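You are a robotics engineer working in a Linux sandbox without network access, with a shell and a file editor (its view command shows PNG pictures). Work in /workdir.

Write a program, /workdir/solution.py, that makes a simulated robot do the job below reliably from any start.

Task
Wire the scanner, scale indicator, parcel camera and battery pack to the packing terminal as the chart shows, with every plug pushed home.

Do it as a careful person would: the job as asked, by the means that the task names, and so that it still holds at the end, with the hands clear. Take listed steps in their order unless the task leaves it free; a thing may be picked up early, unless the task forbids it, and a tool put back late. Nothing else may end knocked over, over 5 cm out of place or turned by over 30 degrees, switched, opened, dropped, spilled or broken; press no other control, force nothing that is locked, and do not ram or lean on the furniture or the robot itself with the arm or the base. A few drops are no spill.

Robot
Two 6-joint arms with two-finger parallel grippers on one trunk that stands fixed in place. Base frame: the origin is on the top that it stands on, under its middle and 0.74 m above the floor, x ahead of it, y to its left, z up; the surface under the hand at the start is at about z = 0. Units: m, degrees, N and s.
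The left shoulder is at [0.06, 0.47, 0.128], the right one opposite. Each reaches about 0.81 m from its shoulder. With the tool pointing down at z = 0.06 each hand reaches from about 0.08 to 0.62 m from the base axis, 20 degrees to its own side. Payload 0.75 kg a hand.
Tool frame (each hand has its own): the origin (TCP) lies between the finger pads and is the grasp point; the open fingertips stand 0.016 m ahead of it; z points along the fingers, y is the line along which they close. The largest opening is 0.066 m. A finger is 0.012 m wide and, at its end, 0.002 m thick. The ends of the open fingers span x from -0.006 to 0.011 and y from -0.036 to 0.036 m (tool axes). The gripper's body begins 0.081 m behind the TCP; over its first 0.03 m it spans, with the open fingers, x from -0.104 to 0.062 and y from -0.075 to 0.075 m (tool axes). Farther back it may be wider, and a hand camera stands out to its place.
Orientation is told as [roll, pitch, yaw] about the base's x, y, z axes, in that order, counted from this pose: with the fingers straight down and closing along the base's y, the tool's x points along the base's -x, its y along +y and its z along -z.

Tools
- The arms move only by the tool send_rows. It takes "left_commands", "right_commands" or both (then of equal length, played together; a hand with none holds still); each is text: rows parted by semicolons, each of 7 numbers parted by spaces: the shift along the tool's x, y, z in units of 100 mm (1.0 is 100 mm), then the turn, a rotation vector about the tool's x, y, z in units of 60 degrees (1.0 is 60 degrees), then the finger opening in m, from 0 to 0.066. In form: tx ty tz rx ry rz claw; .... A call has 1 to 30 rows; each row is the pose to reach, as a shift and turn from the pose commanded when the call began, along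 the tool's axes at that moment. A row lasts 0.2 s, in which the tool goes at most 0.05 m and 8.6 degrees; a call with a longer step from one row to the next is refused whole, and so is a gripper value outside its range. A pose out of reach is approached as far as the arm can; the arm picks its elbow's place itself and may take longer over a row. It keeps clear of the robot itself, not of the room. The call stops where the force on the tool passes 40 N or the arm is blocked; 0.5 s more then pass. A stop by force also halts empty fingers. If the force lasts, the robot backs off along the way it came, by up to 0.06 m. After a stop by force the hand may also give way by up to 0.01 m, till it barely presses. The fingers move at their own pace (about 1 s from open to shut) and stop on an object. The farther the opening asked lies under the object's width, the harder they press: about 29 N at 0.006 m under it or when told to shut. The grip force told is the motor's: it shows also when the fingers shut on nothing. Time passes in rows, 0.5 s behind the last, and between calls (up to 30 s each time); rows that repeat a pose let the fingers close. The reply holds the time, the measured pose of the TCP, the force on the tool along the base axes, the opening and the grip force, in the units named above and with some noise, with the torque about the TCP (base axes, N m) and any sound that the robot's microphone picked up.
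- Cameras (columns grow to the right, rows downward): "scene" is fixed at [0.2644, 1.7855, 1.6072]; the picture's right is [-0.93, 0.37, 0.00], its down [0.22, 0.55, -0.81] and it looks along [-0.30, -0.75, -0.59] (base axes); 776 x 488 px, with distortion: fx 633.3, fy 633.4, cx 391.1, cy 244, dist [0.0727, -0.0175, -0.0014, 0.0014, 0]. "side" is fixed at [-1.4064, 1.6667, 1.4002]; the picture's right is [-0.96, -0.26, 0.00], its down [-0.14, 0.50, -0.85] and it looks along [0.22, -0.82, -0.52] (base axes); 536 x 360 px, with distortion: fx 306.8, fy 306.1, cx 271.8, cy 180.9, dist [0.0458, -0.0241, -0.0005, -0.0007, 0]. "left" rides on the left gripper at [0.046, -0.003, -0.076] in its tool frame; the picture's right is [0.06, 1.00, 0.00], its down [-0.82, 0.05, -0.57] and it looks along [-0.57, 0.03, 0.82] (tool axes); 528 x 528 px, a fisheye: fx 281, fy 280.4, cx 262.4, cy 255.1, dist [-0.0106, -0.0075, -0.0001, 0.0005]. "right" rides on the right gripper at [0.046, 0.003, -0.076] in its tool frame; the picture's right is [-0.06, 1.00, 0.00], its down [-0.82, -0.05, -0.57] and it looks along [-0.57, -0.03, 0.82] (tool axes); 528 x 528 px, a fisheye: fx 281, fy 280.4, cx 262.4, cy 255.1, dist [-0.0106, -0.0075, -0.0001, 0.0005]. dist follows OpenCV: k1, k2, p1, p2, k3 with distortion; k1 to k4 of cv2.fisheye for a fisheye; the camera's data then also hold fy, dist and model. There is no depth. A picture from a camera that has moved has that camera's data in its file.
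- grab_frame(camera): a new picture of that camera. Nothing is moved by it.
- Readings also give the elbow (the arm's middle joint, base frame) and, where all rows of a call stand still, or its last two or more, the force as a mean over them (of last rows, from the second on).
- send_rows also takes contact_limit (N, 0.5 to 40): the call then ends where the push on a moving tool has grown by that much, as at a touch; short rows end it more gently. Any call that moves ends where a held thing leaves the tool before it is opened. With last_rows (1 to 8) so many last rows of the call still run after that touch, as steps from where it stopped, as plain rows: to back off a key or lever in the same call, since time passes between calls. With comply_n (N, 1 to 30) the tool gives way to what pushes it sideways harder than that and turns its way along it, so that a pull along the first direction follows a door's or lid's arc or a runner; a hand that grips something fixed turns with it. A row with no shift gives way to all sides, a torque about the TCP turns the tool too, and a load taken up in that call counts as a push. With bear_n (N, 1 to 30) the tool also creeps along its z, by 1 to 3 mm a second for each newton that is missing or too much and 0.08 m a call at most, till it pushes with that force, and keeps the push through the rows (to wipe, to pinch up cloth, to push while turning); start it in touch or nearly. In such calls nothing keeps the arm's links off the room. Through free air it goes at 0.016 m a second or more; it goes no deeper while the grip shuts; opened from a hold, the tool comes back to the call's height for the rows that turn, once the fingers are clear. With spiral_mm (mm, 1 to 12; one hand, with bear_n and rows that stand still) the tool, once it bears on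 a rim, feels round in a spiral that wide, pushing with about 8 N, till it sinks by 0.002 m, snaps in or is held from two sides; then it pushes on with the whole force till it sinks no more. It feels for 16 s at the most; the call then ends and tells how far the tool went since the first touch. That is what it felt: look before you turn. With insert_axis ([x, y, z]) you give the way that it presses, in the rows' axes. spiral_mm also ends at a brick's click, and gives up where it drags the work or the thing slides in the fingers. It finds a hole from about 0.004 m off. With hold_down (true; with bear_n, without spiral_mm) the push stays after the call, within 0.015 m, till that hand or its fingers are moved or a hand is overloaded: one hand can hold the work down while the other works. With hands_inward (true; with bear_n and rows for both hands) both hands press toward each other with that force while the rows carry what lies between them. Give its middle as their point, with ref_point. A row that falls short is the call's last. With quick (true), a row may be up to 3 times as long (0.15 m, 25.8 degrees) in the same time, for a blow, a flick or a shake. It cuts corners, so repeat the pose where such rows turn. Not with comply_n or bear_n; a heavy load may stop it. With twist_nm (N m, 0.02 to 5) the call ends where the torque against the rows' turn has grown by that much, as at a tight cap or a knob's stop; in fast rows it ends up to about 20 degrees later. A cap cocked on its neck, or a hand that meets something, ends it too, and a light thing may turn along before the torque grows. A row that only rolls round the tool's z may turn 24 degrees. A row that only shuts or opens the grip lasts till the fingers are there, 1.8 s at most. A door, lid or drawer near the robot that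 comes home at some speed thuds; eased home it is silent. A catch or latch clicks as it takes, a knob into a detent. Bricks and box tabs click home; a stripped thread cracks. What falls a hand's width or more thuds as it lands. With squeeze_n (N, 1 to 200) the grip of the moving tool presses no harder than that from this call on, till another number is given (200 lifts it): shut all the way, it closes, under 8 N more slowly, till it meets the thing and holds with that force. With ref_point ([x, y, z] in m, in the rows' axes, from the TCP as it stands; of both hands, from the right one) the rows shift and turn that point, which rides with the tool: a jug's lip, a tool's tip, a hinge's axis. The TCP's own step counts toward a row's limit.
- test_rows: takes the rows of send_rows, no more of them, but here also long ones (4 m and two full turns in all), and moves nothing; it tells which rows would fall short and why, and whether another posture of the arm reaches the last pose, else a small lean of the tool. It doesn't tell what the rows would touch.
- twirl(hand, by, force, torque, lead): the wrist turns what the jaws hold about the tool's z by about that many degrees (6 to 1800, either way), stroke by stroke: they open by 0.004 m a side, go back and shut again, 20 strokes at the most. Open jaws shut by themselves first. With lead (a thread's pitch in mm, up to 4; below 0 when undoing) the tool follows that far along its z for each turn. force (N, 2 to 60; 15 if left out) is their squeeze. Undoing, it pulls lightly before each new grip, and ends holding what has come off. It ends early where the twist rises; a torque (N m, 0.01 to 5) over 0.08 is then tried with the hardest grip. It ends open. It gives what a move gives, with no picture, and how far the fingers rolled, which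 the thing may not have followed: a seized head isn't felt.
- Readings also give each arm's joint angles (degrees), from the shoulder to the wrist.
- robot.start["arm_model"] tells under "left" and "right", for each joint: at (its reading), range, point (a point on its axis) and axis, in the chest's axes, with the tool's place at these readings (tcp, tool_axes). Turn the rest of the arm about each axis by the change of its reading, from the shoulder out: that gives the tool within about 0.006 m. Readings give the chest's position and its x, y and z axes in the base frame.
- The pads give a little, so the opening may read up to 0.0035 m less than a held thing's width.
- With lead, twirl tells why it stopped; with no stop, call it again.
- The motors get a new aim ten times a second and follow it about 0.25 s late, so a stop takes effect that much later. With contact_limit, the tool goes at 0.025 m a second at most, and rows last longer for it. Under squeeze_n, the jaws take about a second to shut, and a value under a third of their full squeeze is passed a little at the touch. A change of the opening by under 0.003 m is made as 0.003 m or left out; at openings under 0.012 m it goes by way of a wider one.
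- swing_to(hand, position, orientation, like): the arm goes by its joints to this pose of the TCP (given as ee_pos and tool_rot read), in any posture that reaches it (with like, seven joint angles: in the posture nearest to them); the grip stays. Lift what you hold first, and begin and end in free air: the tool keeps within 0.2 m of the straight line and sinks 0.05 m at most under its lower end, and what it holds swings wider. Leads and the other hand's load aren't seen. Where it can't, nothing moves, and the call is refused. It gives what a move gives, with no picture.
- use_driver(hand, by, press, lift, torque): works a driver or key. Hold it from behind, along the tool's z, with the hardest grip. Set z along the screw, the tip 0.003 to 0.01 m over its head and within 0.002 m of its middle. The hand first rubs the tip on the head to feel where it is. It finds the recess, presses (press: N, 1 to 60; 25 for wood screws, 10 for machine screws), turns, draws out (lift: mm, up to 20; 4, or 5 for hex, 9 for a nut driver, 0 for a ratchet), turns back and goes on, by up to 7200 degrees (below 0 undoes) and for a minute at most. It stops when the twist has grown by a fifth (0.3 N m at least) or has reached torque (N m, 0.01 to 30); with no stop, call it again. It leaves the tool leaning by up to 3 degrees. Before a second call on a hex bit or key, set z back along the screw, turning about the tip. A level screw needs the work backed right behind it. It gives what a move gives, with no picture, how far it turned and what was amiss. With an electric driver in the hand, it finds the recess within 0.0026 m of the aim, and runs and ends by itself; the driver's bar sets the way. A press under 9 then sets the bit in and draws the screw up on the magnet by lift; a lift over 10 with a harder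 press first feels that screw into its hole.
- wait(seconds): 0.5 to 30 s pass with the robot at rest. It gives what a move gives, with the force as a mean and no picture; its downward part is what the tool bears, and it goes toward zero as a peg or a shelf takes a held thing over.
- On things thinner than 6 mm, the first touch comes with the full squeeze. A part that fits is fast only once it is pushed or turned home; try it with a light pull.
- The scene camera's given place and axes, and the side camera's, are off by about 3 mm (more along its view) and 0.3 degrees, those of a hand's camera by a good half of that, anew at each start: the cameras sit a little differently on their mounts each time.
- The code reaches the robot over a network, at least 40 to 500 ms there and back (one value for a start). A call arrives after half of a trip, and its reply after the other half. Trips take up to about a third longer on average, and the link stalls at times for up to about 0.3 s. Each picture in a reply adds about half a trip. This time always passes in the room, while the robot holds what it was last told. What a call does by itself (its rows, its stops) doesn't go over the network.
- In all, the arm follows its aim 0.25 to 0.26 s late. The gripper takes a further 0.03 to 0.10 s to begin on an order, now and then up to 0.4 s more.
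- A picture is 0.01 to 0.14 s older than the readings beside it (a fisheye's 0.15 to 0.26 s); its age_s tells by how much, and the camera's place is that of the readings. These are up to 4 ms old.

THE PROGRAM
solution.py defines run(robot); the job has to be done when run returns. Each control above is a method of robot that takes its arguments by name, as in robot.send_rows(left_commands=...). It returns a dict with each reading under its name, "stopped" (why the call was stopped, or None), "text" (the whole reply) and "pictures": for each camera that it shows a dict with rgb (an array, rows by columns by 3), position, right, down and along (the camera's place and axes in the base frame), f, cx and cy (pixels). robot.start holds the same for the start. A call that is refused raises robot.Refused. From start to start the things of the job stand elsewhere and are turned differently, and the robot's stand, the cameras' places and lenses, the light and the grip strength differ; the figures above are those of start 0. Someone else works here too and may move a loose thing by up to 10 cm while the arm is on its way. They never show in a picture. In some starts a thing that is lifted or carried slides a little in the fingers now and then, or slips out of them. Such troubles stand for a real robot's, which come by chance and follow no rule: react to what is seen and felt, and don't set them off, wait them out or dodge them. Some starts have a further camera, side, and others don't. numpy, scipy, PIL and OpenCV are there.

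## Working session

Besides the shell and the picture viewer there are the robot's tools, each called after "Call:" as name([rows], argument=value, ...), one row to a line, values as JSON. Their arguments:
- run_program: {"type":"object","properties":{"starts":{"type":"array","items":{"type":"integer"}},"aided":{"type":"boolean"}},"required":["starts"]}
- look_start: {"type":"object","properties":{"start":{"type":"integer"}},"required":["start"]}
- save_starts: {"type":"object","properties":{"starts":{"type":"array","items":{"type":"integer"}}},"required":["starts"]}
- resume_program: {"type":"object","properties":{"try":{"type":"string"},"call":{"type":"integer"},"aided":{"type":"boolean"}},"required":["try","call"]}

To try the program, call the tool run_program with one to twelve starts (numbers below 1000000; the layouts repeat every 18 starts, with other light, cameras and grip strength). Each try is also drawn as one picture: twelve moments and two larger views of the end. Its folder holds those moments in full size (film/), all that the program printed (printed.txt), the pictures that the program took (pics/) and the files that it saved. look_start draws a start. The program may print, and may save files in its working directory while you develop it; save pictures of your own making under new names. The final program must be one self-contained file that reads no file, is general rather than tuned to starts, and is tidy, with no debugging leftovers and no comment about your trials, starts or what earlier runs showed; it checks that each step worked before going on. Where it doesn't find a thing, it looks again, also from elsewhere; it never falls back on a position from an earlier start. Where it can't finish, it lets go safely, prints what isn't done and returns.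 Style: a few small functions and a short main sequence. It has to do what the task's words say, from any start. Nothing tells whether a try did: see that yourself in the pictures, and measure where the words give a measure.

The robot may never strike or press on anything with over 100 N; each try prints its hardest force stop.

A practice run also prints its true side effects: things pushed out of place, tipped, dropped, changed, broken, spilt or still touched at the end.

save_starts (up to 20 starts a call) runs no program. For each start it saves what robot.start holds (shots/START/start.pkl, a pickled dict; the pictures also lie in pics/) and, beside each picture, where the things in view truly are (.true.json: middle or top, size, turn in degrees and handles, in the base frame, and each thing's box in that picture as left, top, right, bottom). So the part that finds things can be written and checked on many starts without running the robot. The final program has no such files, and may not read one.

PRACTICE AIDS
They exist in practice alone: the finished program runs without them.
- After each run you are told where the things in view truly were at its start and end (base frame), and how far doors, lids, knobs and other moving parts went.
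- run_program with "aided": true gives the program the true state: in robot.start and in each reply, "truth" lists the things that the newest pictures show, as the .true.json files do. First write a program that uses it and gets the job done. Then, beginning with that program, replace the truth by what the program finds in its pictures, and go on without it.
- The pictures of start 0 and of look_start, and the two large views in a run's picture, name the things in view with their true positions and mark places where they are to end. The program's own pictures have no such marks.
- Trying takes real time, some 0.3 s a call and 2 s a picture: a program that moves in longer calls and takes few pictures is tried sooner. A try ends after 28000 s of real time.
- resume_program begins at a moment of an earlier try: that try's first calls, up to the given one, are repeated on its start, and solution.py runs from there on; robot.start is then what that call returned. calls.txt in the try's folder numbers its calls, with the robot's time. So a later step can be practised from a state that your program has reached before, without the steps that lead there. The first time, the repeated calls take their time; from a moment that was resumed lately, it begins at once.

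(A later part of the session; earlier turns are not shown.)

```bash
cd /workdir; cat dev/job.py; cat solution.py; cat dev/rec.py dev/again.py dev/replay.py
```

```text
from arm import *
from rec import brief
# ---------------------------------------------------------------- the job

def show(p): return f"{p[:3,3]/MM} {Rotation.from_matrix(p[:3,:3]).as_euler('xyz',degrees=True)}"

IN_HAND = np.r_[3 * MM, 2 * MM, 3 * MM, 0.5 * DEG, 8 * DEG, 0.5 * DEG]
FIXTURES = np.array([  # boxes that the hands keep off: x from, y from, y to, z to (mm)
    (0, -305, 305, 64), (3, 232, 298, 130), (15, 128, 202, 100), (8, -190, -140, 125)]) * MM


def heading(pose):
    return np.arctan2(pose[1, 0], pose[0, 0])


def flat(lead, pose):
    return lying(lead, pose[0, 3], pose[1, 3], heading(pose))


def seat(lead, socket, out=0.0):
    """The plug's pose in the socket, or that far out of it."""
    return frame([-lead.half[0] - out, socket, SOCKET_Z])


def grasp_on(pitch, along):
    """The tool's pose on a plug, with the middle of the fingers' end edge just under its axis."""
    return tool_pose([along, 0, -0.5 * MM], [0, -pitch, 0]) @ frame([-3 * MM, 0, -16 * MM])


@lru_cache(None)
def hand_points(opening):
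    fingers = [(x, side * (opening / 2 / MM + thick), z) for side in (-1, 1) for z, xs, thicks in (
        (16, (-2, 8), (2,)), (0, (-9, 11), (1, 8)), (-20, (-17, 0, 15), (3, 16)), (-40, (-25, 0, 20), (5, 23)),
        (-55, (-31, 0, 29), (6, 25))) for x in xs for thick in thicks]
    rail = product((-38, 28), np.linspace(-78, 78, 9), (-72, -100))
    housings = [(x, y, z) for x, z in ((-97, -89), (-62, -108), (-122, -118), (50, -72), (60, -86)) for y in (-22, 0, 22)]
    return np.array(fingers + list(rail) + housings) * MM


def clearance(tool, opening, taken):
    """The least distance of the hand from the devices and from the plugs in their sockets."""
    boxes = [((x, left, -1), (1, right, z)) for x, left, right, z in FIXTURES]
    boxes += [((-60 * MM, y - 9 * MM, 22 * MM), (0, y + 9 * MM, 39 * MM)) for y in taken]
    low, high = np.array(boxes).transpose(1, 0, 2)[:, :, None]
    points = apply(tool, hand_points(opening))
    return np.linalg.norm(np.maximum(np.maximum(low - points, points - high), 0), axis=2).min()


class Job:
    def __init__(self, robot):
        self.robot, self.calibration = robot, Calibration()
        self.arms = [Arm(robot, hand, self.calibration) for hand in ("left", "right")]
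        self.loose = {lead: [] for lead in LEADS}
        self.taken, self.active = set(), None

    def park(self, arm):
        side = np.sign(arm.chain.points[0, 1])
        arm.opening = OPEN
        arm.swing(tool_pose([0.30, 0.38 * side, 0.25], [0, -10, -10 * side]), np.array([20 * side, -10, 100, 0, 80, 10 * side]) * DEG)

    def go(self, arm, goal):
        """Brings an empty hand to the goal from above, with the other one out of the way."""
        if self.active is not arm:
            if self.active:
                self.rise(self.active, 0.14)
                self.park(self.active)
            self.active = arm
            joints = arm.joints_for(frame([0, 0, max(0.15 - goal[2, 3], 0)]) @ goal)
            arm.swing(arm.chain.forward(joints), joints)
        now = arm.pose()
        if np.linalg.norm((goal - now)[:2, 3]) > 30 * MM:
            height = max(0.08, min(now[2, 3], goal[2, 3]))
            raised = [frame([min(-0.07 - pose[0, 3], 0), 0, max(height - pose[2, 3], 0)]) @ pose for pose in (now, goal)]
            arm.move(*raised, goal)
        else:
            arm.move(goal)

    def rise(self, arm, height):
        now = arm.pose()
        arm.move(frame([min(-0.07 - now[0, 3], 0), 0, max(height - now[2, 3], 0)]) @ now)

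    def locate_row(self):
        for arm in self.arms:
            self.park(arm)
        arm = self.active = self.arms[0]
        for x, y, pitch in ((0.29, 0.16, 30), (0.31, 0.06, 30), (0.33, 0.26, 25), (0.35, 0.16, 30), (0.25, 0.1, 35)):
            arm.swing(tool_pose([x, y, 0.13], [0, -pitch, 0]))
            arm.grip(OPEN)
            if find_row(self.calibration, arm, arm.picture()):
                return True
        return False

    def note(self, view):
        """Brings the places of the loose plugs up to date."""
        colours = Colours(view)
        for lead in LEADS:
            for pose, share in lying_plugs(colours, lead)[::-1]:
                if share > 0.7 and np.linalg.norm((pose - view.pose)[:3, 3]) < 0.33 and pose[0, 3] < -8 * MM:
                    self.loose[lead] = [pose] + [other for other in self.loose[lead] if np.linalg.norm((other - pose)[:2, 3]) > 15 * MM]
        return colours

    def wanted(self, lead):
        return [socket for socket in lead.sockets if socket not in self.taken]

    def view_of(self, x, y, height=0.11):
        """An arm and a pose from which it sees this part of the table."""
        choices = [(arm, tool_pose([x - 0.01, y, height], [0, -pitch, yaw])) for arm in self.arms for pitch in (15, 25) for yaw in (0, -20, 20)]
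        return min(choices, key=lambda c: c[0].strain(c[1]) + 0.2 * (c[0] is not self.active) + 0.1 * abs(heading(c[1] @ frame(rotation=DOWN))))

    def survey(self, leads):
        for lead in leads:
            self.loose[lead] = []
        centre = np.mean([lead.sockets for lead in leads])
        places = [(-0.11, y) for y in ((0.26, 0.12, -0.02, -0.16, -0.30) if len(leads) > 1 else centre + np.array([0, 0.1, -0.1]))]
        places += [(x, y) for x in (-0.08, -0.2) for y in sorted(np.arange(-0.36, 0.37, 0.09), key=lambda y: abs(y - centre))]
        for x, y in places:
            arm, pose = self.view_of(x, y)
            if arm.strain(pose) < 1:
                arm.opening = OPEN
                self.go(arm, pose)
                self.note(arm.look())
                print("survey", arm.hand, x, y, {l.name: [p[:2, 3].round(3).tolist() for p in v] for l, v in self.loose.items()})
            if all(len(self.loose[lead]) >= len(self.wanted(lead)) for lead in leads):
                return

    def ways(self, lead, plug, goal):
        """Cost, arm and grasp for taking the plug to the goal, the best first."""
        found = []
        for arm, pitch in product(self.arms, (25, 20, 30, 15, 35)):
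            grasp = grasp_on(pitch, 1 * MM)
            strain = max(arm.strain(pose @ grasp) for pose in (plug, goal))
            room = clearance(plug @ grasp, 2 * lead.half[1] + 14 * MM, self.taken)
            if strain < 1 and room > 2 * MM:
                found.append((strain + abs(pitch - 25) / 40 + max(1 - room / (10 * MM), 0) + 0.1 * (arm is not self.active), arm, grasp))
        return sorted(found, key=lambda way: way[0])

    def held(self, arm, lead, hold):
        """The held plug's pose in the tool's frame, measured anew."""
        view = arm.look()
        tool = view.pose @ inverse(arm.camera())
        squared = frame(hold[:3, 3], DOWN @ turn([0, np.arcsin(hold[2, 0]), 0]))
        pose, share = fit_plug(Colours(view), lead, tool @ squared, IN_HAND, (10, 6, 4, 3, 2))
        hold = inverse(tool) @ pose
        print("  held", show(inverse(hold) @ frame([.003, 0, .016], DOWN)), round(share, 2), "plug", show(pose), view.marks, arm.width)
        if share < 0.6 or abs(arm.width - 2 * lead.half[1] + 1 * MM) > 2 * MM:
            raise Trouble(f"the {lead.name} plug isn't held well")
        return hold

    def pick(self, arm, lead, plug, grasp):
        def goal(height):
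            return frame([0, 0, height]) @ flat(lead, plug) @ grasp @ frame([0, -arm.centre, 0])

        arm.opening = 2 * lead.half[1] + 14 * MM
        self.go(arm, goal(35 * MM))
        for height in (12 * MM, 0):
            plug, share = fit_plug(Colours(arm.look()), lead, plug, ON_TABLE, (12, 8, 5, 3, 2))
            print("  lying", show(plug), round(share, 2))
            if share < 0.6:
                raise Trouble(f"the {lead.name} plug isn't where it was")
            arm.move(goal(height), stride=8 * MM)
        arm.settle(goal(0), near=0.8 * MM)
        arm.grip(0)
        hold = self.held(arm, lead, inverse(arm.pose()) @ plug)
        arm.centre = hold[1, 3]
        return hold

    def carry(self, arm, hold, goal):
        now = arm.pose() @ hold
        raised = [frame([min(-0.06 - pose[0, 3], 0), 0, 0.055 - pose[2, 3]]) @ pose for pose in (now, goal)]
        lifted = frame([0, 0, 12 * MM]) @ now
        arm.move(*[pose @ inverse(hold) for pose in [lifted] + raised + [goal]], stride=15 * MM)

    def plug_in(self, arm, lead, hold, socket):
        self.carry(arm, hold, seat(lead, socket, lead.tip + 15 * MM))
        for out in (4 * MM, 2.5 * MM, 2.5 * MM):
            hold = self.held(arm, lead, hold)
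            tip = apply(hold, [lead.half[0] + lead.tip, 0, 0])
            arm.settle(seat(lead, socket, lead.tip + out) @ inverse(hold), tip, 0.4 * MM)
        def out(): return -lead.half[0] - (arm.pose() @ hold)[0, 3]
        arm.move(seat(lead, socket, lead.tip - 3 * MM) @ inverse(hold), stride=2 * MM)
        print("  entered", show(arm.pose() @ hold), out(), arm.force)
        for force in (3, 6, 9, 12, 15, 18, 21, 24, 26, 28):
            reply = arm.press(seat(lead, socket, max(out() - 1 * MM, 0)) @ inverse(hold), tip, force)
            print("  press", force, show(arm.pose() @ hold), arm.force, brief(reply))
            if "snap" in reply["text"] or np.linalg.norm(arm.force) > 36:
                break
        arm.press(arm.pose(), tip, 0)
        print("  eased", arm.force)
        hold = self.held(arm, lead, hold)
        self.taken.add(socket)
        self.release(arm, lead)

    def release(self, arm, lead):
        arm.grip(2 * lead.half[1] + 14 * MM)
        arm.move(frame([-15 * MM, 0, 35 * MM]) @ arm.pose(), stride=12 * MM)

    def lay(self, arm, lead, hold, goal):
        self.carry(arm, hold, frame([0, 0, 10 * MM]) @ goal)
        hold = self.held(arm, lead, hold)
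        arm.move(frame([0, 0, 0.5 * MM]) @ goal @ inverse(hold), stride=5 * MM)
        self.release(arm, lead)
        self.loose[lead].append(goal)

    def wire(self, lead):
        while self.wanted(lead):
            if len(self.loose[lead]) != len(self.wanted(lead)):
                self.survey([lead])
            plugs = sorted(self.loose[lead], key=lambda p: p[1, 3])
            pairs = sorted(zip(plugs, sorted(self.wanted(lead))), key=lambda pair: abs(pair[0][1, 3] - pair[1]))
            plug, socket = pairs[0]
            print(lead.name, show(plug), socket, self.robot.log[-1][2].get("clock"), len(self.robot.log))
            ways = self.ways(lead, plug, seat(lead, socket))
            self.loose[lead] = [p for p in self.loose[lead] if p is not plug]
            if ways:
                cost, arm, grasp = ways[0]
                print("  way", cost, arm.hand, show(grasp))
                self.plug_in(arm, lead, self.pick(arm, lead, plug, grasp), socket)
                self.loose[lead] = []
            else:
                spot = lying(lead, -0.12, -self.calibration.row()[1, 3], 0)
                cost, arm, grasp = self.ways(lead, plug, spot)[0]
                print("  relay", cost, arm.hand, show(grasp))
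                self.lay(arm, lead, self.pick(arm, lead, plug, grasp), spot)

    def work(self):
        assert self.locate_row()
        print("row", self.calibration.state[:3])
        self.survey(LEADS)
        for i in (1, 0, 2, 3):
            self.wire(LEADS[i])
        self.rise(self.active, 0.14)
        self.active.look()
        self.park(self.active)
import sys; sys.path.insert(0,'/workdir/dev')
from job import *
from rec import *
def run(robot):
    R=Logged(robot)
    try:
        j=Job(R); print(j.locate_row(), j.calibration.state[:3]/[MM,MM,DEG]); j.survey(LEADS)
        pickle.dump((j.calibration,{l.name:v for l,v in j.loose.items()}),open('state.pkl','wb'))
    finally: R.save()
import pickle,time,numpy as np
np.set_printoptions(precision=2,suppress=True,linewidth=220,sign=' ')
class Logged:
    """Records every call for offline replay."""
    def __init__(s,robot):
        s._r=robot; s.start=robot.start; s.Refused=robot.Refused; s.log=[('start',{},robot.start)]; s.tag=''; s.truth=None
    def __getattr__(s,name):
        def call(**k):
            r=getattr(s._r,name)(**k); s.log.append((name,dict(k,tag=s.tag),r))
            if r.get('truth'): s.truth=r['truth']
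            return r
        return call
    def save(s): pickle.dump(s.log,open('log.pkl','wb'))
def brief(r):
    return ' | '.join(l for l in r['text'].split('\n') if not l.startswith(('left_','right_','chest','clock','left joints','right joints')))
"""Rebuilds arms and calibration from an earlier log, for resumed runs."""
import sys; sys.path.insert(0,'/workdir/dev')
from arm import *
from rec import *
import types
def rebuild(robot,f,upto):
    L=pickle.load(open(f,'rb'))[:upto+1]; R=Logged(robot); R.start=L[0][2]; R.log=L
    cal=Calibration(); arms={h:Arm(R,h,cal) for h in('left','right')}; aim={h:a.seen for h,a in arms.items()}; first=True
    for n,k,r in L[1:]:
        if 'clock' in r:
            for a in arms.values(): a.read(r)
        if n=='swing_to': aim[k['hand']]=tool_pose(k['position'],k['orientation'])
        elif n=='send_rows':
            h='left' if 'left_commands' in k else 'right'
            row=np.array(k[h+'_commands'].split(';')[-1].split(),float); arms[h].opening=row[6]
            aim[h]=arms[h].seen if r['stopped'] else aim[h]@step(np.r_[row[:3]*.1,row[3:6]*60*DEG])
        elif n=='grab_frame':
            a=arms[k['camera']]; v=View(r['pictures'][a.hand])
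            if first: first=not find_row(cal,a,v)
            else: cal.update(a,v)
    for h,a in arms.items(): a.command=a.chain.solve(aim[h],a.joints)[0]
    return R,cal,arms
import sys; sys.path.insert(0,'/workdir/dev')
from core import *
import pickle,time
np.set_printoptions(precision=2,suppress=True,linewidth=220,sign=' ')
class A:
    def __init__(s,st,h):
        s.hand=h; s.chain=Chain(st['arm_model'][h],st['chest position'])
        s.mount=inverse(tool_pose(st[h+'_ee_pos'],st[h+'_tool_rot']))@View(st['pictures'][h]).pose
        s.read(st)
    def read(s,r):
        s.seen=tool_pose(r[s.hand+'_ee_pos'],r[s.hand+'_tool_rot'])
        s.joints=s.chain.match(s.seen,np.array(r[s.hand+'_joint angles'])[s.chain.used]*DEG)
def replay(f,verbose=True,row=None):
    L=pickle.load(open(f,'rb')); st=L[0][2]; arms={h:A(st,h) for h in('left','right')}; cal=Calibration(); out=[]; first=True
    for i,(n,k,r) in enumerate(L):
        if 'clock' in r:
            for a in arms.values():
                old=a.seen; a.read(r); d=between(old,a.seen); cal.loosen(a,np.linalg.norm(d[:3])+.1*np.linalg.norm(d[3:]))
        if n=='grab_frame':
            a=arms[k['camera']]; v=View(r['pictures'][a.hand]); t=time.time(); X=inverse(a.seen)@v.pose
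            if first:
                first=False
                if row: cal.state[:2]=row
                else: print(find_row(cal,a,v),cal.state[:3],time.time()-t)
            pr=cal.expect(a)[0]; m=cal.update(a,v); d=between(pr,v.pose); dx=between(a.mount,X)
            if verbose: print(i,a.hand[0],k['tag'],m,d[:3]/MM,d[3:]/DEG,cal.state[:3]/[MM,MM,DEG],'mount',dx[:3]/MM,round(time.time()-t,2))
            out.append((i,k['tag'],a.hand,v,cal.row(),r.get('truth')))
    return out,cal
if __name__=='__main__':
    out,cal=replay(sys.argv[1],row=(.415,.07) if len(sys.argv)>2 else None)
    for h in cal.slots:
        v=cal.state[cal.slots[h]]; print(v[3:11]/DEG,v[11:14]/MM,v[14:17]/DEG,v[17:20]/MM)
```

```bash
cd /workdir; cat dev/truths.py dev/mont.py dev/crop.py dev/reach.py; ls runs/012_start0 runs/012_start0/pics | head -30; cat runs/012_start0/calls.txt | head -5; python - <<'E'
import pickle
L=pickle.load(open('runs/013_start7/log.pkl','rb'))
for t in L[0][2]['truth']:
    print({k:v for k,v in t.items() if k!='box'} if isinstance(t,dict) else t)
E
```

```text
import json,glob
names=set()
for s in range(18):
    th={}
    for f in glob.glob(f'shots/{s}/pics/*.true.json'):
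        for t in json.load(open(f))['things']:
            th[(t['name'],tuple(t['centre']))]=t
            names.add(t['name'])
    print(s, ' | '.join(f"{t['name'][0]} {t['centre'][0]:.3f} {t['centre'][1]:.3f} {t['centre'][2]:.3f} {t.get('yaw')+90:.0f}" for k,t in sorted(th.items()) if 'plug' in t['name'] or 'chart' in t['name']))
print(names)
import sys,cv2,numpy as np
# mont.py out cols scale gamma files...
out,cols,sc,g=sys.argv[1],int(sys.argv[2]),float(sys.argv[3]),float(sys.argv[4])
ims=[]
for f in sys.argv[5:]:
    im=cv2.imread(f)
    if 'left' in f or 'right' in f: im=im[::-1,::-1].copy()
    im=(255*(im/255.)**g).astype(np.uint8)
    im=cv2.resize(im,None,fx=sc,fy=sc,interpolation=cv2.INTER_CUBIC)
    cv2.putText(im,f.split('/')[-1][:-4],(5,20),0,0.6,(0,255,255),2)
    ims.append(im)
while len(ims)%cols: ims.append(ims[0]*0)
cv2.imwrite(out,np.vstack([np.hstack(ims[i:i+cols]) for i in range(0,len(ims),cols)]))
import sys,cv2,numpy as np
# crop.py out scale half file:x:y ... (x,y in the rotated picture)
out,sc,half=sys.argv[1],int(sys.argv[2]),int(sys.argv[3]); ims=[]
for a in sys.argv[4:]:
    f,x,y=a.split(':'); x,y=int(x),int(y); im=cv2.imread(f)[::-1,::-1]
    im=cv2.copyMakeBorder(im,half,half,half,half,0)[y:y+2*half,x:x+2*half]
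    ims.append(cv2.resize((255*(im/255.)**.8).astype(np.uint8),None,fx=sc,fy=sc,interpolation=cv2.INTER_CUBIC))
while len(ims)%3: ims.append(ims[0]*0)
cv2.imwrite(out,np.vstack([np.hstack(ims[i:i+3]) for i in range(0,len(ims),3)]))
import sys; sys.path.insert(0,'/workdir/dev')
from replay import *
st=pickle.load(open('shots/0/start.pkl','rb'))
for pitch in(-25,-32,-40):
  for z,yaw in((0.02,0),(0.02,35),(0.02,-35),(0.043,0)):
    a=A(st,'left'); print('pitch',pitch,'z',z,'yaw',yaw)
    for x in (0.52,0.46,0.40,0.34,0.28,0.22):
        s=''; q=a.joints
        for y in np.arange(0.56,-0.30,-0.02):
            g=tool_pose([x,y,z],[0,pitch,yaw]); q1,ok=a.chain.solve(g,a.joints)
            mg=np.minimum(q1-a.chain.limits[0],a.chain.limits[1]-q1)/DEG
            sv=np.linalg.svd(a.chain.jacobian(q1)*np.array([1,1,1,.2,.2,.2])[:,None])[1][-1]
            s+=('X' if not ok else str(mg.argmin()+1) if mg.min()<3 else 's' if sv<0.04 else '.')
        print(x,s)
print('     '+''.join('|' if abs(round(y*100))%10==0 else ' ' for y in np.arange(0.56,-0.30,-0.02)))
runs/012_start0:
calls.txt
film
film.png
log.pkl
pics
printed.txt
solution.py

runs/012_start0/pics:
235_left.json
235_left.png
236_left.json
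236_left.png
247_left.json
247_left.png
249_left.json
249_left.png
1 1.5 s swing_to
2 3.5 s swing_to
3 5.2 s swing_to
4 6.3 s send_rows
5 6.4 s grab_frame
{'name': 'yellow lead', 'centre': [0.316, 0.368, 0.003], 'corners': [[0.246, 0.366, 0.002], [0.384, 0.297, 0.006], [0.414, 0.377, 0.006], [0.267, 0.411, 0.002]], 'top_z': 0.006}
{'name': 'yellow plug', 'centre': [0.436, 0.369, 0.006], 'size': [0.018, 0.012, 0.049], 'yaw': -110.0, 'tilt': 90, 'foot_top_z': [0.0, 0.012]}
{'name': 'yellow plug', 'centre': [0.406, 0.289, 0.006], 'size': [0.018, 0.012, 0.049], 'yaw': -110.0, 'tilt': 90, 'foot_top_z': [0.0, 0.012]}
{'name': 'white lead', 'centre': [0.249, 0.156, 0.003], 'corners': [[0.187, 0.186, 0.002], [0.195, 0.121, 0.002], [0.337, 0.113, 0.006], [0.338, 0.199, 0.006]], 'top_z': 0.006}
{'name': 'white plug', 'centre': [0.363, 0.199, 0.006], 'size': [0.012, 0.012, 0.054], 'yaw': -90.0, 'tilt': 90, 'foot_top_z': [0.0, 0.012]}
{'name': 'white plug', 'centre': [0.362, 0.113, 0.006], 'size': [0.012, 0.012, 0.054], 'yaw': -90.0, 'tilt': 90, 'foot_top_z': [0.0, 0.012]}
{'name': 'blue lead', 'centre': [0.274, 0.051, 0.003], 'corners': [[0.206, 0.045, 0.002], [0.341, -0.021, 0.007], [0.372, 0.059, 0.007], [0.223, 0.097, 0.002]], 'top_z': 0.007}
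{'name': 'blue plug', 'centre': [0.395, 0.05, 0.007], 'size': [0.018, 0.014, 0.053], 'yaw': -111.0, 'tilt': 90, 'foot_top_z': [0.0, 0.014]}
{'name': 'blue plug', 'centre': [0.364, -0.03, 0.007], 'size': [0.018, 0.014, 0.053], 'yaw': -111.0, 'tilt': 90, 'foot_top_z': [0.0, 0.014]}
{'name': 'red lead', 'centre': [0.347, -0.251, 0.003], 'corners': [[0.282, -0.233, 0.002], [0.29, -0.289, 0.002], [0.447, -0.274, 0.007], [0.421, -0.191, 0.007]], 'top_z': 0.007}
{'name': 'red plug', 'centre': [0.443, -0.185, 0.007], 'size': [0.013, 0.013, 0.05], 'yaw': -73.0, 'tilt': 90, 'foot_top_z': [0.0, 0.013]}
{'name': 'red plug', 'centre': [0.468, -0.267, 0.007], 'size': [0.013, 0.013, 0.05], 'yaw': -73.0, 'tilt': 90, 'foot_top_z': [0.0, 0.013]}
{'name': 'wiring chart', 'centre': [0.668, 0.071, 0.165], 'size': [0.42, 0.145, 0.33], 'yaw': -93.0, 'tilt': 0, 'foot_top_z': [0.0, 0.33]}
{'name': 'long divider strip', 'centre': [0.292, -0.35, 0.033], 'size': [0.153, 0.004, 0.042], 'yaw': -90.0, 'tilt': 0, 'foot_top_z': [0.012, 0.054]}
{'name': 'long divider strip', 'centre': [0.336, -0.35, 0.033], 'size': [0.153, 0.004, 0.042], 'yaw': -90.0, 'tilt': 0, 'foot_top_z': [0.012, 0.054]}
{'name': 'short divider strip', 'centre': [0.38, -0.35, 0.033], 'size': [0.135, 0.004, 0.042], 'yaw': -90.0, 'tilt': 0, 'foot_top_z': [0.012, 0.054]}
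```

View /workdir/start0/pics/000_scene.png

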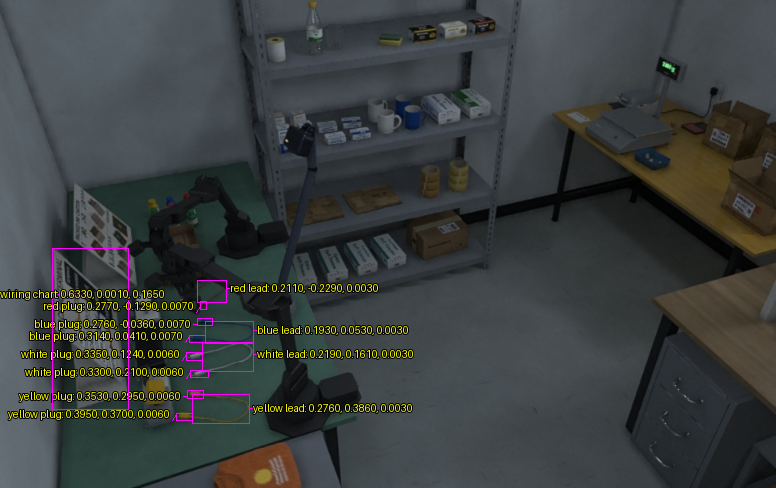

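```bash
cd /workdir; python dev/truths.py; ls runs/013_start7/pics | grep png | head -12; python dev/mont.py view/a.png 3 0.8 0.7 $(ls runs/013_start7/pics/*.png | grep -v 000_ | head -6)
```

```text
0 b 0.276 -0.036 0.007 -26 | b 0.314 0.041 0.007 -26 | r 0.277 -0.129 0.007 35 | r 0.327 -0.200 0.007 35 | w 0.330 0.210 0.006 3 | w 0.335 0.124 0.006 3 | w 0.633 0.001 0.165 2 | y 0.353 0.295 0.006 -29 | y 0.395 0.370 0.006 -29
1 b 0.425 -0.064 0.007 -9 | b 0.439 0.021 0.007 -9 | r 0.346 -0.133 0.007 6 | r 0.356 -0.218 0.007 6 | w 0.340 0.154 0.006 34 | w 0.388 0.082 0.006 37 | y 0.326 0.237 0.006 -27 | y 0.365 0.313 0.006 -27
2 b 0.380 -0.058 0.007 -1 | b 0.383 0.028 0.007 -2 | r 0.374 -0.019 0.007 4 | r 0.383 -0.104 0.007 6 | w 0.413 0.179 0.006 8 | w 0.425 0.094 0.006 8 | y 0.375 0.274 0.006 -15 | y 0.397 0.357 0.006 -15
3 b 0.416 0.067 0.007 20 | b 0.446 -0.014 0.007 20 | r 0.329 -0.105 0.007 14 | r 0.350 -0.189 0.007 14 | w 0.342 0.129 0.006 -28 | w 0.391 0.194 0.006 -29 | w 0.686 0.011 0.165 -1 | y 0.374 0.340 0.006 17 | y 0.399 0.259 0.006 16
4 b 0.338 -0.034 0.007 -15 | b 0.361 0.049 0.007 -15 | r 0.402 -0.147 0.007 -17 | r 0.427 -0.064 0.007 -17 | w 0.408 0.125 0.006 -22 | w 0.439 0.205 0.006 -21 | y 0.293 0.143 0.006 -24 | y 0.329 0.221 0.006 -22
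5 b 0.409 0.131 0.007 11 | b 0.446 0.051 0.007 18 | r 0.399 -0.061 0.007 7 | r 0.410 -0.146 0.007 7 | w 0.348 0.175 0.006 7 | w 0.362 0.081 0.006 12 | y 0.399 0.379 0.006 -12 | y 0.417 0.463 0.006 -12
6 b 0.394 0.117 0.007 30 | b 0.436 0.042 0.007 30 | r 0.395 -0.027 0.007 34 | r 0.443 -0.098 0.007 34 | w 0.364 0.180 0.006 -30 | w 0.408 0.255 0.006 -30 | y 0.274 0.199 0.006 -11 | y 0.290 0.283 0.006 -12
7 b 0.364 -0.030 0.007 -21 | b 0.395 0.050 0.007 -21 | r 0.443 -0.185 0.007 17 | r 0.468 -0.267 0.007 17 | w 0.362 0.113 0.006 0 | w 0.363 0.199 0.006 0 | w 0.668 0.071 0.165 -3 | y 0.406 0.289 0.006 -20 | y 0.436 0.369 0.006 -20
8 b 0.404 -0.060 0.007 -12 | b 0.421 0.025 0.007 -12 | r 0.411 -0.112 0.007 21 | r 0.442 -0.192 0.007 21 | w 0.353 0.070 0.006 0 | w 0.353 0.156 0.006 0 | y 0.396 0.324 0.006 23 | y 0.430 0.245 0.006 23
9 b 0.393 0.230 0.007 3 | b 0.397 0.144 0.007 3 | r 0.319 -0.077 0.007 -33 | r 0.365 -0.004 0.007 -33 | w 0.356 0.181 0.006 0 | w 0.356 0.267 0.006 0 | y 0.387 0.320 0.006 -35 | y 0.437 0.391 0.006 -35
10 b 0.354 0.071 0.007 -18 | b 0.381 0.153 0.007 -18 | r 0.399 -0.005 0.007 -27 | r 0.438 0.072 0.007 -27 | w 0.377 0.228 0.006 -8 | w 0.390 0.314 0.006 -8 | y 0.387 0.375 0.006 -21 | y 0.418 0.456 0.006 -21
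11 b 0.359 -0.061 0.007 -11 | b 0.376 0.023 0.007 -11 | r 0.391 -0.115 0.007 25 | r 0.428 -0.193 0.007 25 | w 0.345 0.086 0.006 -21 | w 0.375 0.167 0.006 -21 | y 0.387 0.284 0.006 -3 | y 0.392 0.370 0.006 -3
12 b 0.381 0.061 0.007 9 | b 0.389 -0.022 0.007 4 | r 0.356 -0.208 0.007 -19 | r 0.383 -0.126 0.007 -19 | w 0.338 0.184 0.006 27 | w 0.361 0.101 0.006 27 | y 0.379 0.347 0.006 29 | y 0.421 0.272 0.006 29
13 b 0.401 -0.016 0.007 -8 | b 0.414 0.069 0.007 -8 | r 0.363 -0.094 0.007 32 | r 0.409 -0.167 0.007 32 | w 0.378 0.127 0.006 -11 | w 0.394 0.211 0.006 -11 | y 0.399 0.356 0.006 2 | y 0.402 0.270 0.006 2
14 b 0.398 0.035 0.007 22 | b 0.429 -0.045 0.007 22 | r 0.289 -0.101 0.007 -1 | r 0.290 -0.015 0.007 -1 | w 0.379 0.192 0.006 3 | w 0.383 0.107 0.006 3 | w 0.674 0.146 0.165 -1 | y 0.400 0.323 0.006 35 | y 0.449 0.252 0.006 35
15 b 0.409 0.032 0.007 0 | b 0.409 0.118 0.007 0 | r 0.394 -0.095 0.007 -1 | r 0.395 -0.009 0.007 -1 | w 0.415 0.072 0.006 -2 | w 0.418 0.158 0.006 -2 | y 0.282 0.238 0.006 15 | y 0.304 0.155 0.006 15
16 b 0.402 -0.019 0.007 -7 | b 0.412 0.067 0.007 -8 | r 0.411 -0.069 0.007 21 | r 0.441 -0.149 0.007 21 | w 0.383 0.192 0.006 31 | w 0.427 0.118 0.006 31 | w 0.679 0.105 0.165 -3 | y 0.287 0.304 0.006 15 | y 0.309 0.221 0.006 15
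17 b 0.309 0.042 0.007 -15 | b 0.333 0.125 0.007 -16 | r 0.370 -0.037 0.007 -14 | r 0.389 0.047 0.007 -14 | w 0.327 0.308 0.006 7 | w 0.338 0.223 0.006 7 | y 0.356 0.445 0.006 6 | y 0.366 0.360 0.006 6
{'red plug', 'strip stand', 'blue ink bottle', 'white lead', 'blue plug', 'ink carton', 'red lead', 'long divider strip', 'blue lead', 'yellow plug', 'short divider strip', 'wiring chart', 'yellow lead', 'ink carton leaflet', 'green ink bottle', 'white plug'}
000_left.png
000_right.png
000_scene.png
000_side.png
006_left.png
009_left.png
011_left.png
014_left.png
020_right.png
022_right.png
```

View /workdir/view/a.png

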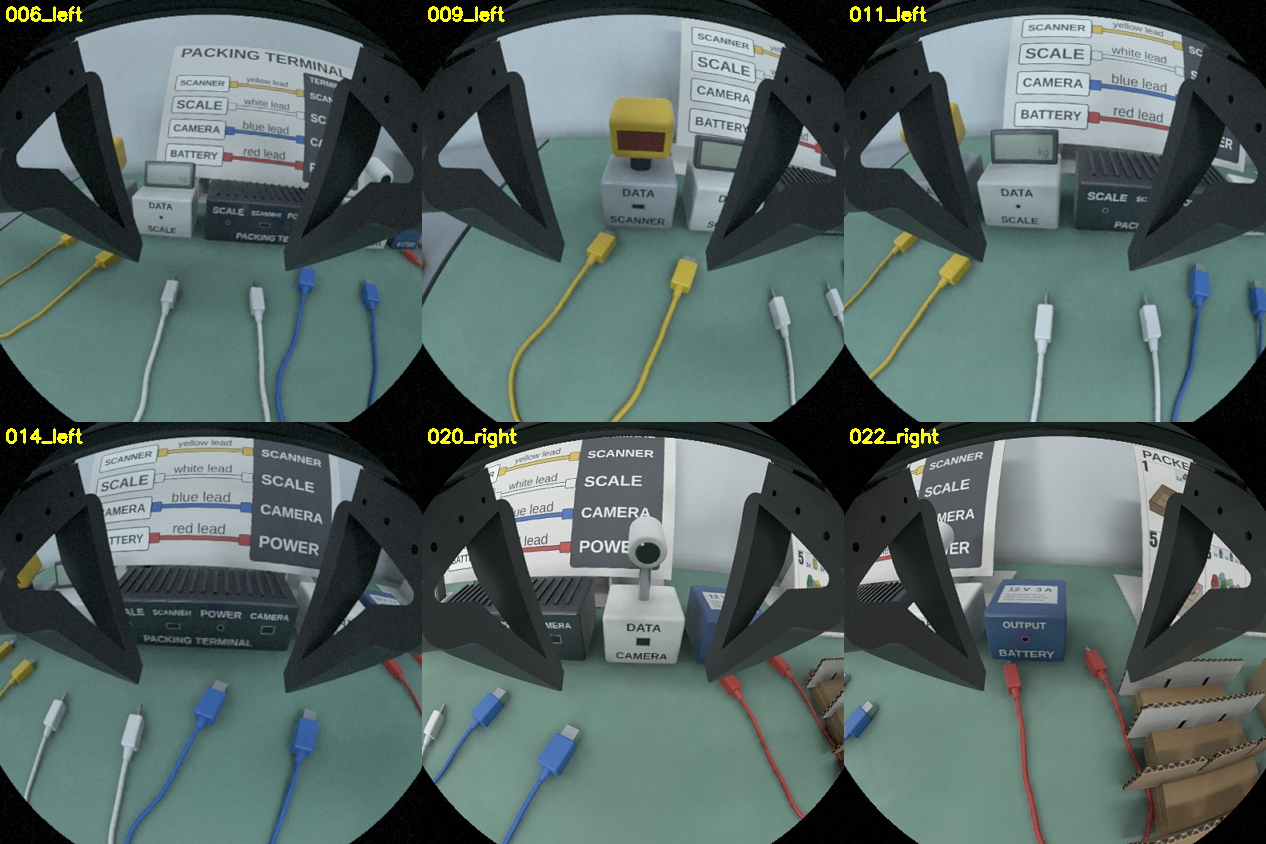

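```bash
cd /workdir; cat runs/012_start0/solution.py; cut -c1-200 runs/012_start0/printed.txt | head -50; python - <<'E'
import pickle
L=pickle.load(open('runs/012_start0/log.pkl','rb'))
for n,k,r in L:
    if 'snap' in r.get('text',''): print(r['text']); print(r.keys()); break
E
```

```text
import sys; sys.path.insert(0,'/workdir/dev')
from again import *
from job import *
def run(robot):
    R,cal,arms=rebuild(robot,'/workdir/runs/008_start0/log.pkl',200); a=arms['left']
    lead=LEADS[2]; socket=-.075
    try:
        hold=Job.held(None,a,lead,inverse(grasp_on(25,1*MM))); tip=apply(hold,[lead.half[0]+lead.tip,0,0])
        def at(depth): return seat(lead,socket,lead.tip-depth)@inverse(hold)
        def err(): return (apply(a.pose(),tip)-[0,socket,SOCKET_Z])/MM
        a.move(at(-9*MM),stride=4*MM); e0=err()
        a.move(at(-2*MM),stride=2*MM); e1=err()
        print(e0,e1)
        a.press(at(1*MM),tip,1e-3); print(err())
        for force in (3,6,9,12,15,18,20,22,24,26,28,30,32):
            r=a.press(at(max(err()[0]*MM,0)+.5*MM),tip,force)
            print(force,err(),show(a.pose()@hold),a.force,(a.command-a.joints)/DEG,brief(r),flush=True)
            if 'snap' in r['text'] or np.linalg.norm(a.force)>37: break
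        hold=Job.held(None,a,lead,hold)
        a.press(a.pose(),tip,0)
        hold=Job.held(None,a,lead,hold)
    finally: R.save()
  held [ 1.23  0.78 -1.31] [  0.41 -24.16  -0.11] 0.91 plug [-30.72 -75.06  31.81] [ 0.09 -0.28 -0.22] 0 0.0169
[-8.61  0.63 -2.46] [-2.14 -0.37  1.56]
[ 0.63 -0.06  0.26]
3 [ 2.61  0.7   0.34] [-25.39 -74.28  32.4 ] [ 0.01  0.12 -0.05] [-7.2  9.3 -0.1] [-0.98 -0.7  -0.88 -0.59 -0.4   0.15] 
6 [ 4.69  0.58  0.24] [-23.31 -74.4   32.3 ] [ 0.03  0.12 -0.05] [-11.3  11.4  -0.6] [-1.96 -0.79 -0.87 -1.16 -0.41  0.16] 
9 [ 7.74  0.91  0.24] [-20.26 -74.15  32.2 ] [-0.05 -0.07  0.12] [-15.6  14.5  -0.3] [-2.89 -0.82 -1.03 -1.33 -0.39 -0.09] 
12 [ 9.34  0.75  0.45] [-18.66 -74.28  32.49] [-0.16  0.09  0.06] [-14.3   6.4   1.5] [-3.93 -0.66 -1.39 -1.69 -0.42 -0.1 ] 
15 [ 11.77   1.22   0.38] [-16.23 -73.85  32.38] [-0.22  0.01  0.14] [-18.   11.7  -2.1] [-4.82 -0.66 -1.58 -2.19 -0.41 -0.18] 
18 [ 13.63   1.28   0.27] [-14.37 -73.75  32.29] [-0.16  0.03  0.06] [-24.6  15.8  -0.9] [-5.84 -0.64 -1.77 -2.37 -0.55 -0.13] heard: snap
  held [ 1.39  0.73 -1.29] [  0.3  -24.05  -0.1 ] 0.93 plug [-14.74 -74.58  32.38] [-0.16 -0.02  0.02] 15 0.0169
  held [ 1.53  0.76 -1.47] [  0.3  -24.47  -0.01] 0.88 plug [-15.17 -75.29  32.62] [-0.14  0.31 -0.14] 8 0.0169
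clock: 62.8
left_ee_pos: [0.3978, 0.1362, 0.0474]
left_tool_rot: [-2.5, -27.1, 1.0]
left_ft_force: [-24.9, 8.7, -0.3]
left_ft_torque: [-0.01, 0.24, -0.09]
left_width: 0.0108
left_finger_force: 29.0
left_joint angles: [52.9, 20.0, 0.0, 103.2, -30.5, 42.2, 73.5]
left_elbow: [0.156, 0.3438, 0.39]
right_ee_pos: [0.2992, -0.3801, 0.2452]
right_tool_rot: [-0.2, -8.9, 10.2]
right_ft_force: [0.6, 0.5, 0.2]
right_ft_torque: [0.02, -0.01, -0.03]
right_width: 0.0659
right_finger_force: 0.1
right_joint angles: [22.2, -25.3, 0.0, 111.8, -2.0, 84.8, 12.0]
right_elbow: [-0.0089, -0.498, 0.4251]
left joints allow a turn about the tool's z of: [250.0, -100.0]
chest position: [0.0001, 0.0001, 0.1279]
chest axes: [[1.0, 0.0, 0.0], [0.0, 1.0, 0.0], [0.0, 0.0, 1.0]]
heard: snap
dict_keys(['stopped', 'text', 'clock', 'left_ee_pos', 'left_tool_rot', 'left_ft_force', 'left_ft_torque', 'left_width', 'left_finger_force', 'left_joint angles', 'left_elbow', 'right_ee_pos', 'right_tool_rot', 'right_ft_force', 'right_ft_torque', 'right_width', 'right_finger_force', 'right_joint angles', 'right_elbow', "left joints allow a turn about the tool's z of", 'chest position', 'chest axes', 'heard', 'truth', 'pictures'])
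```

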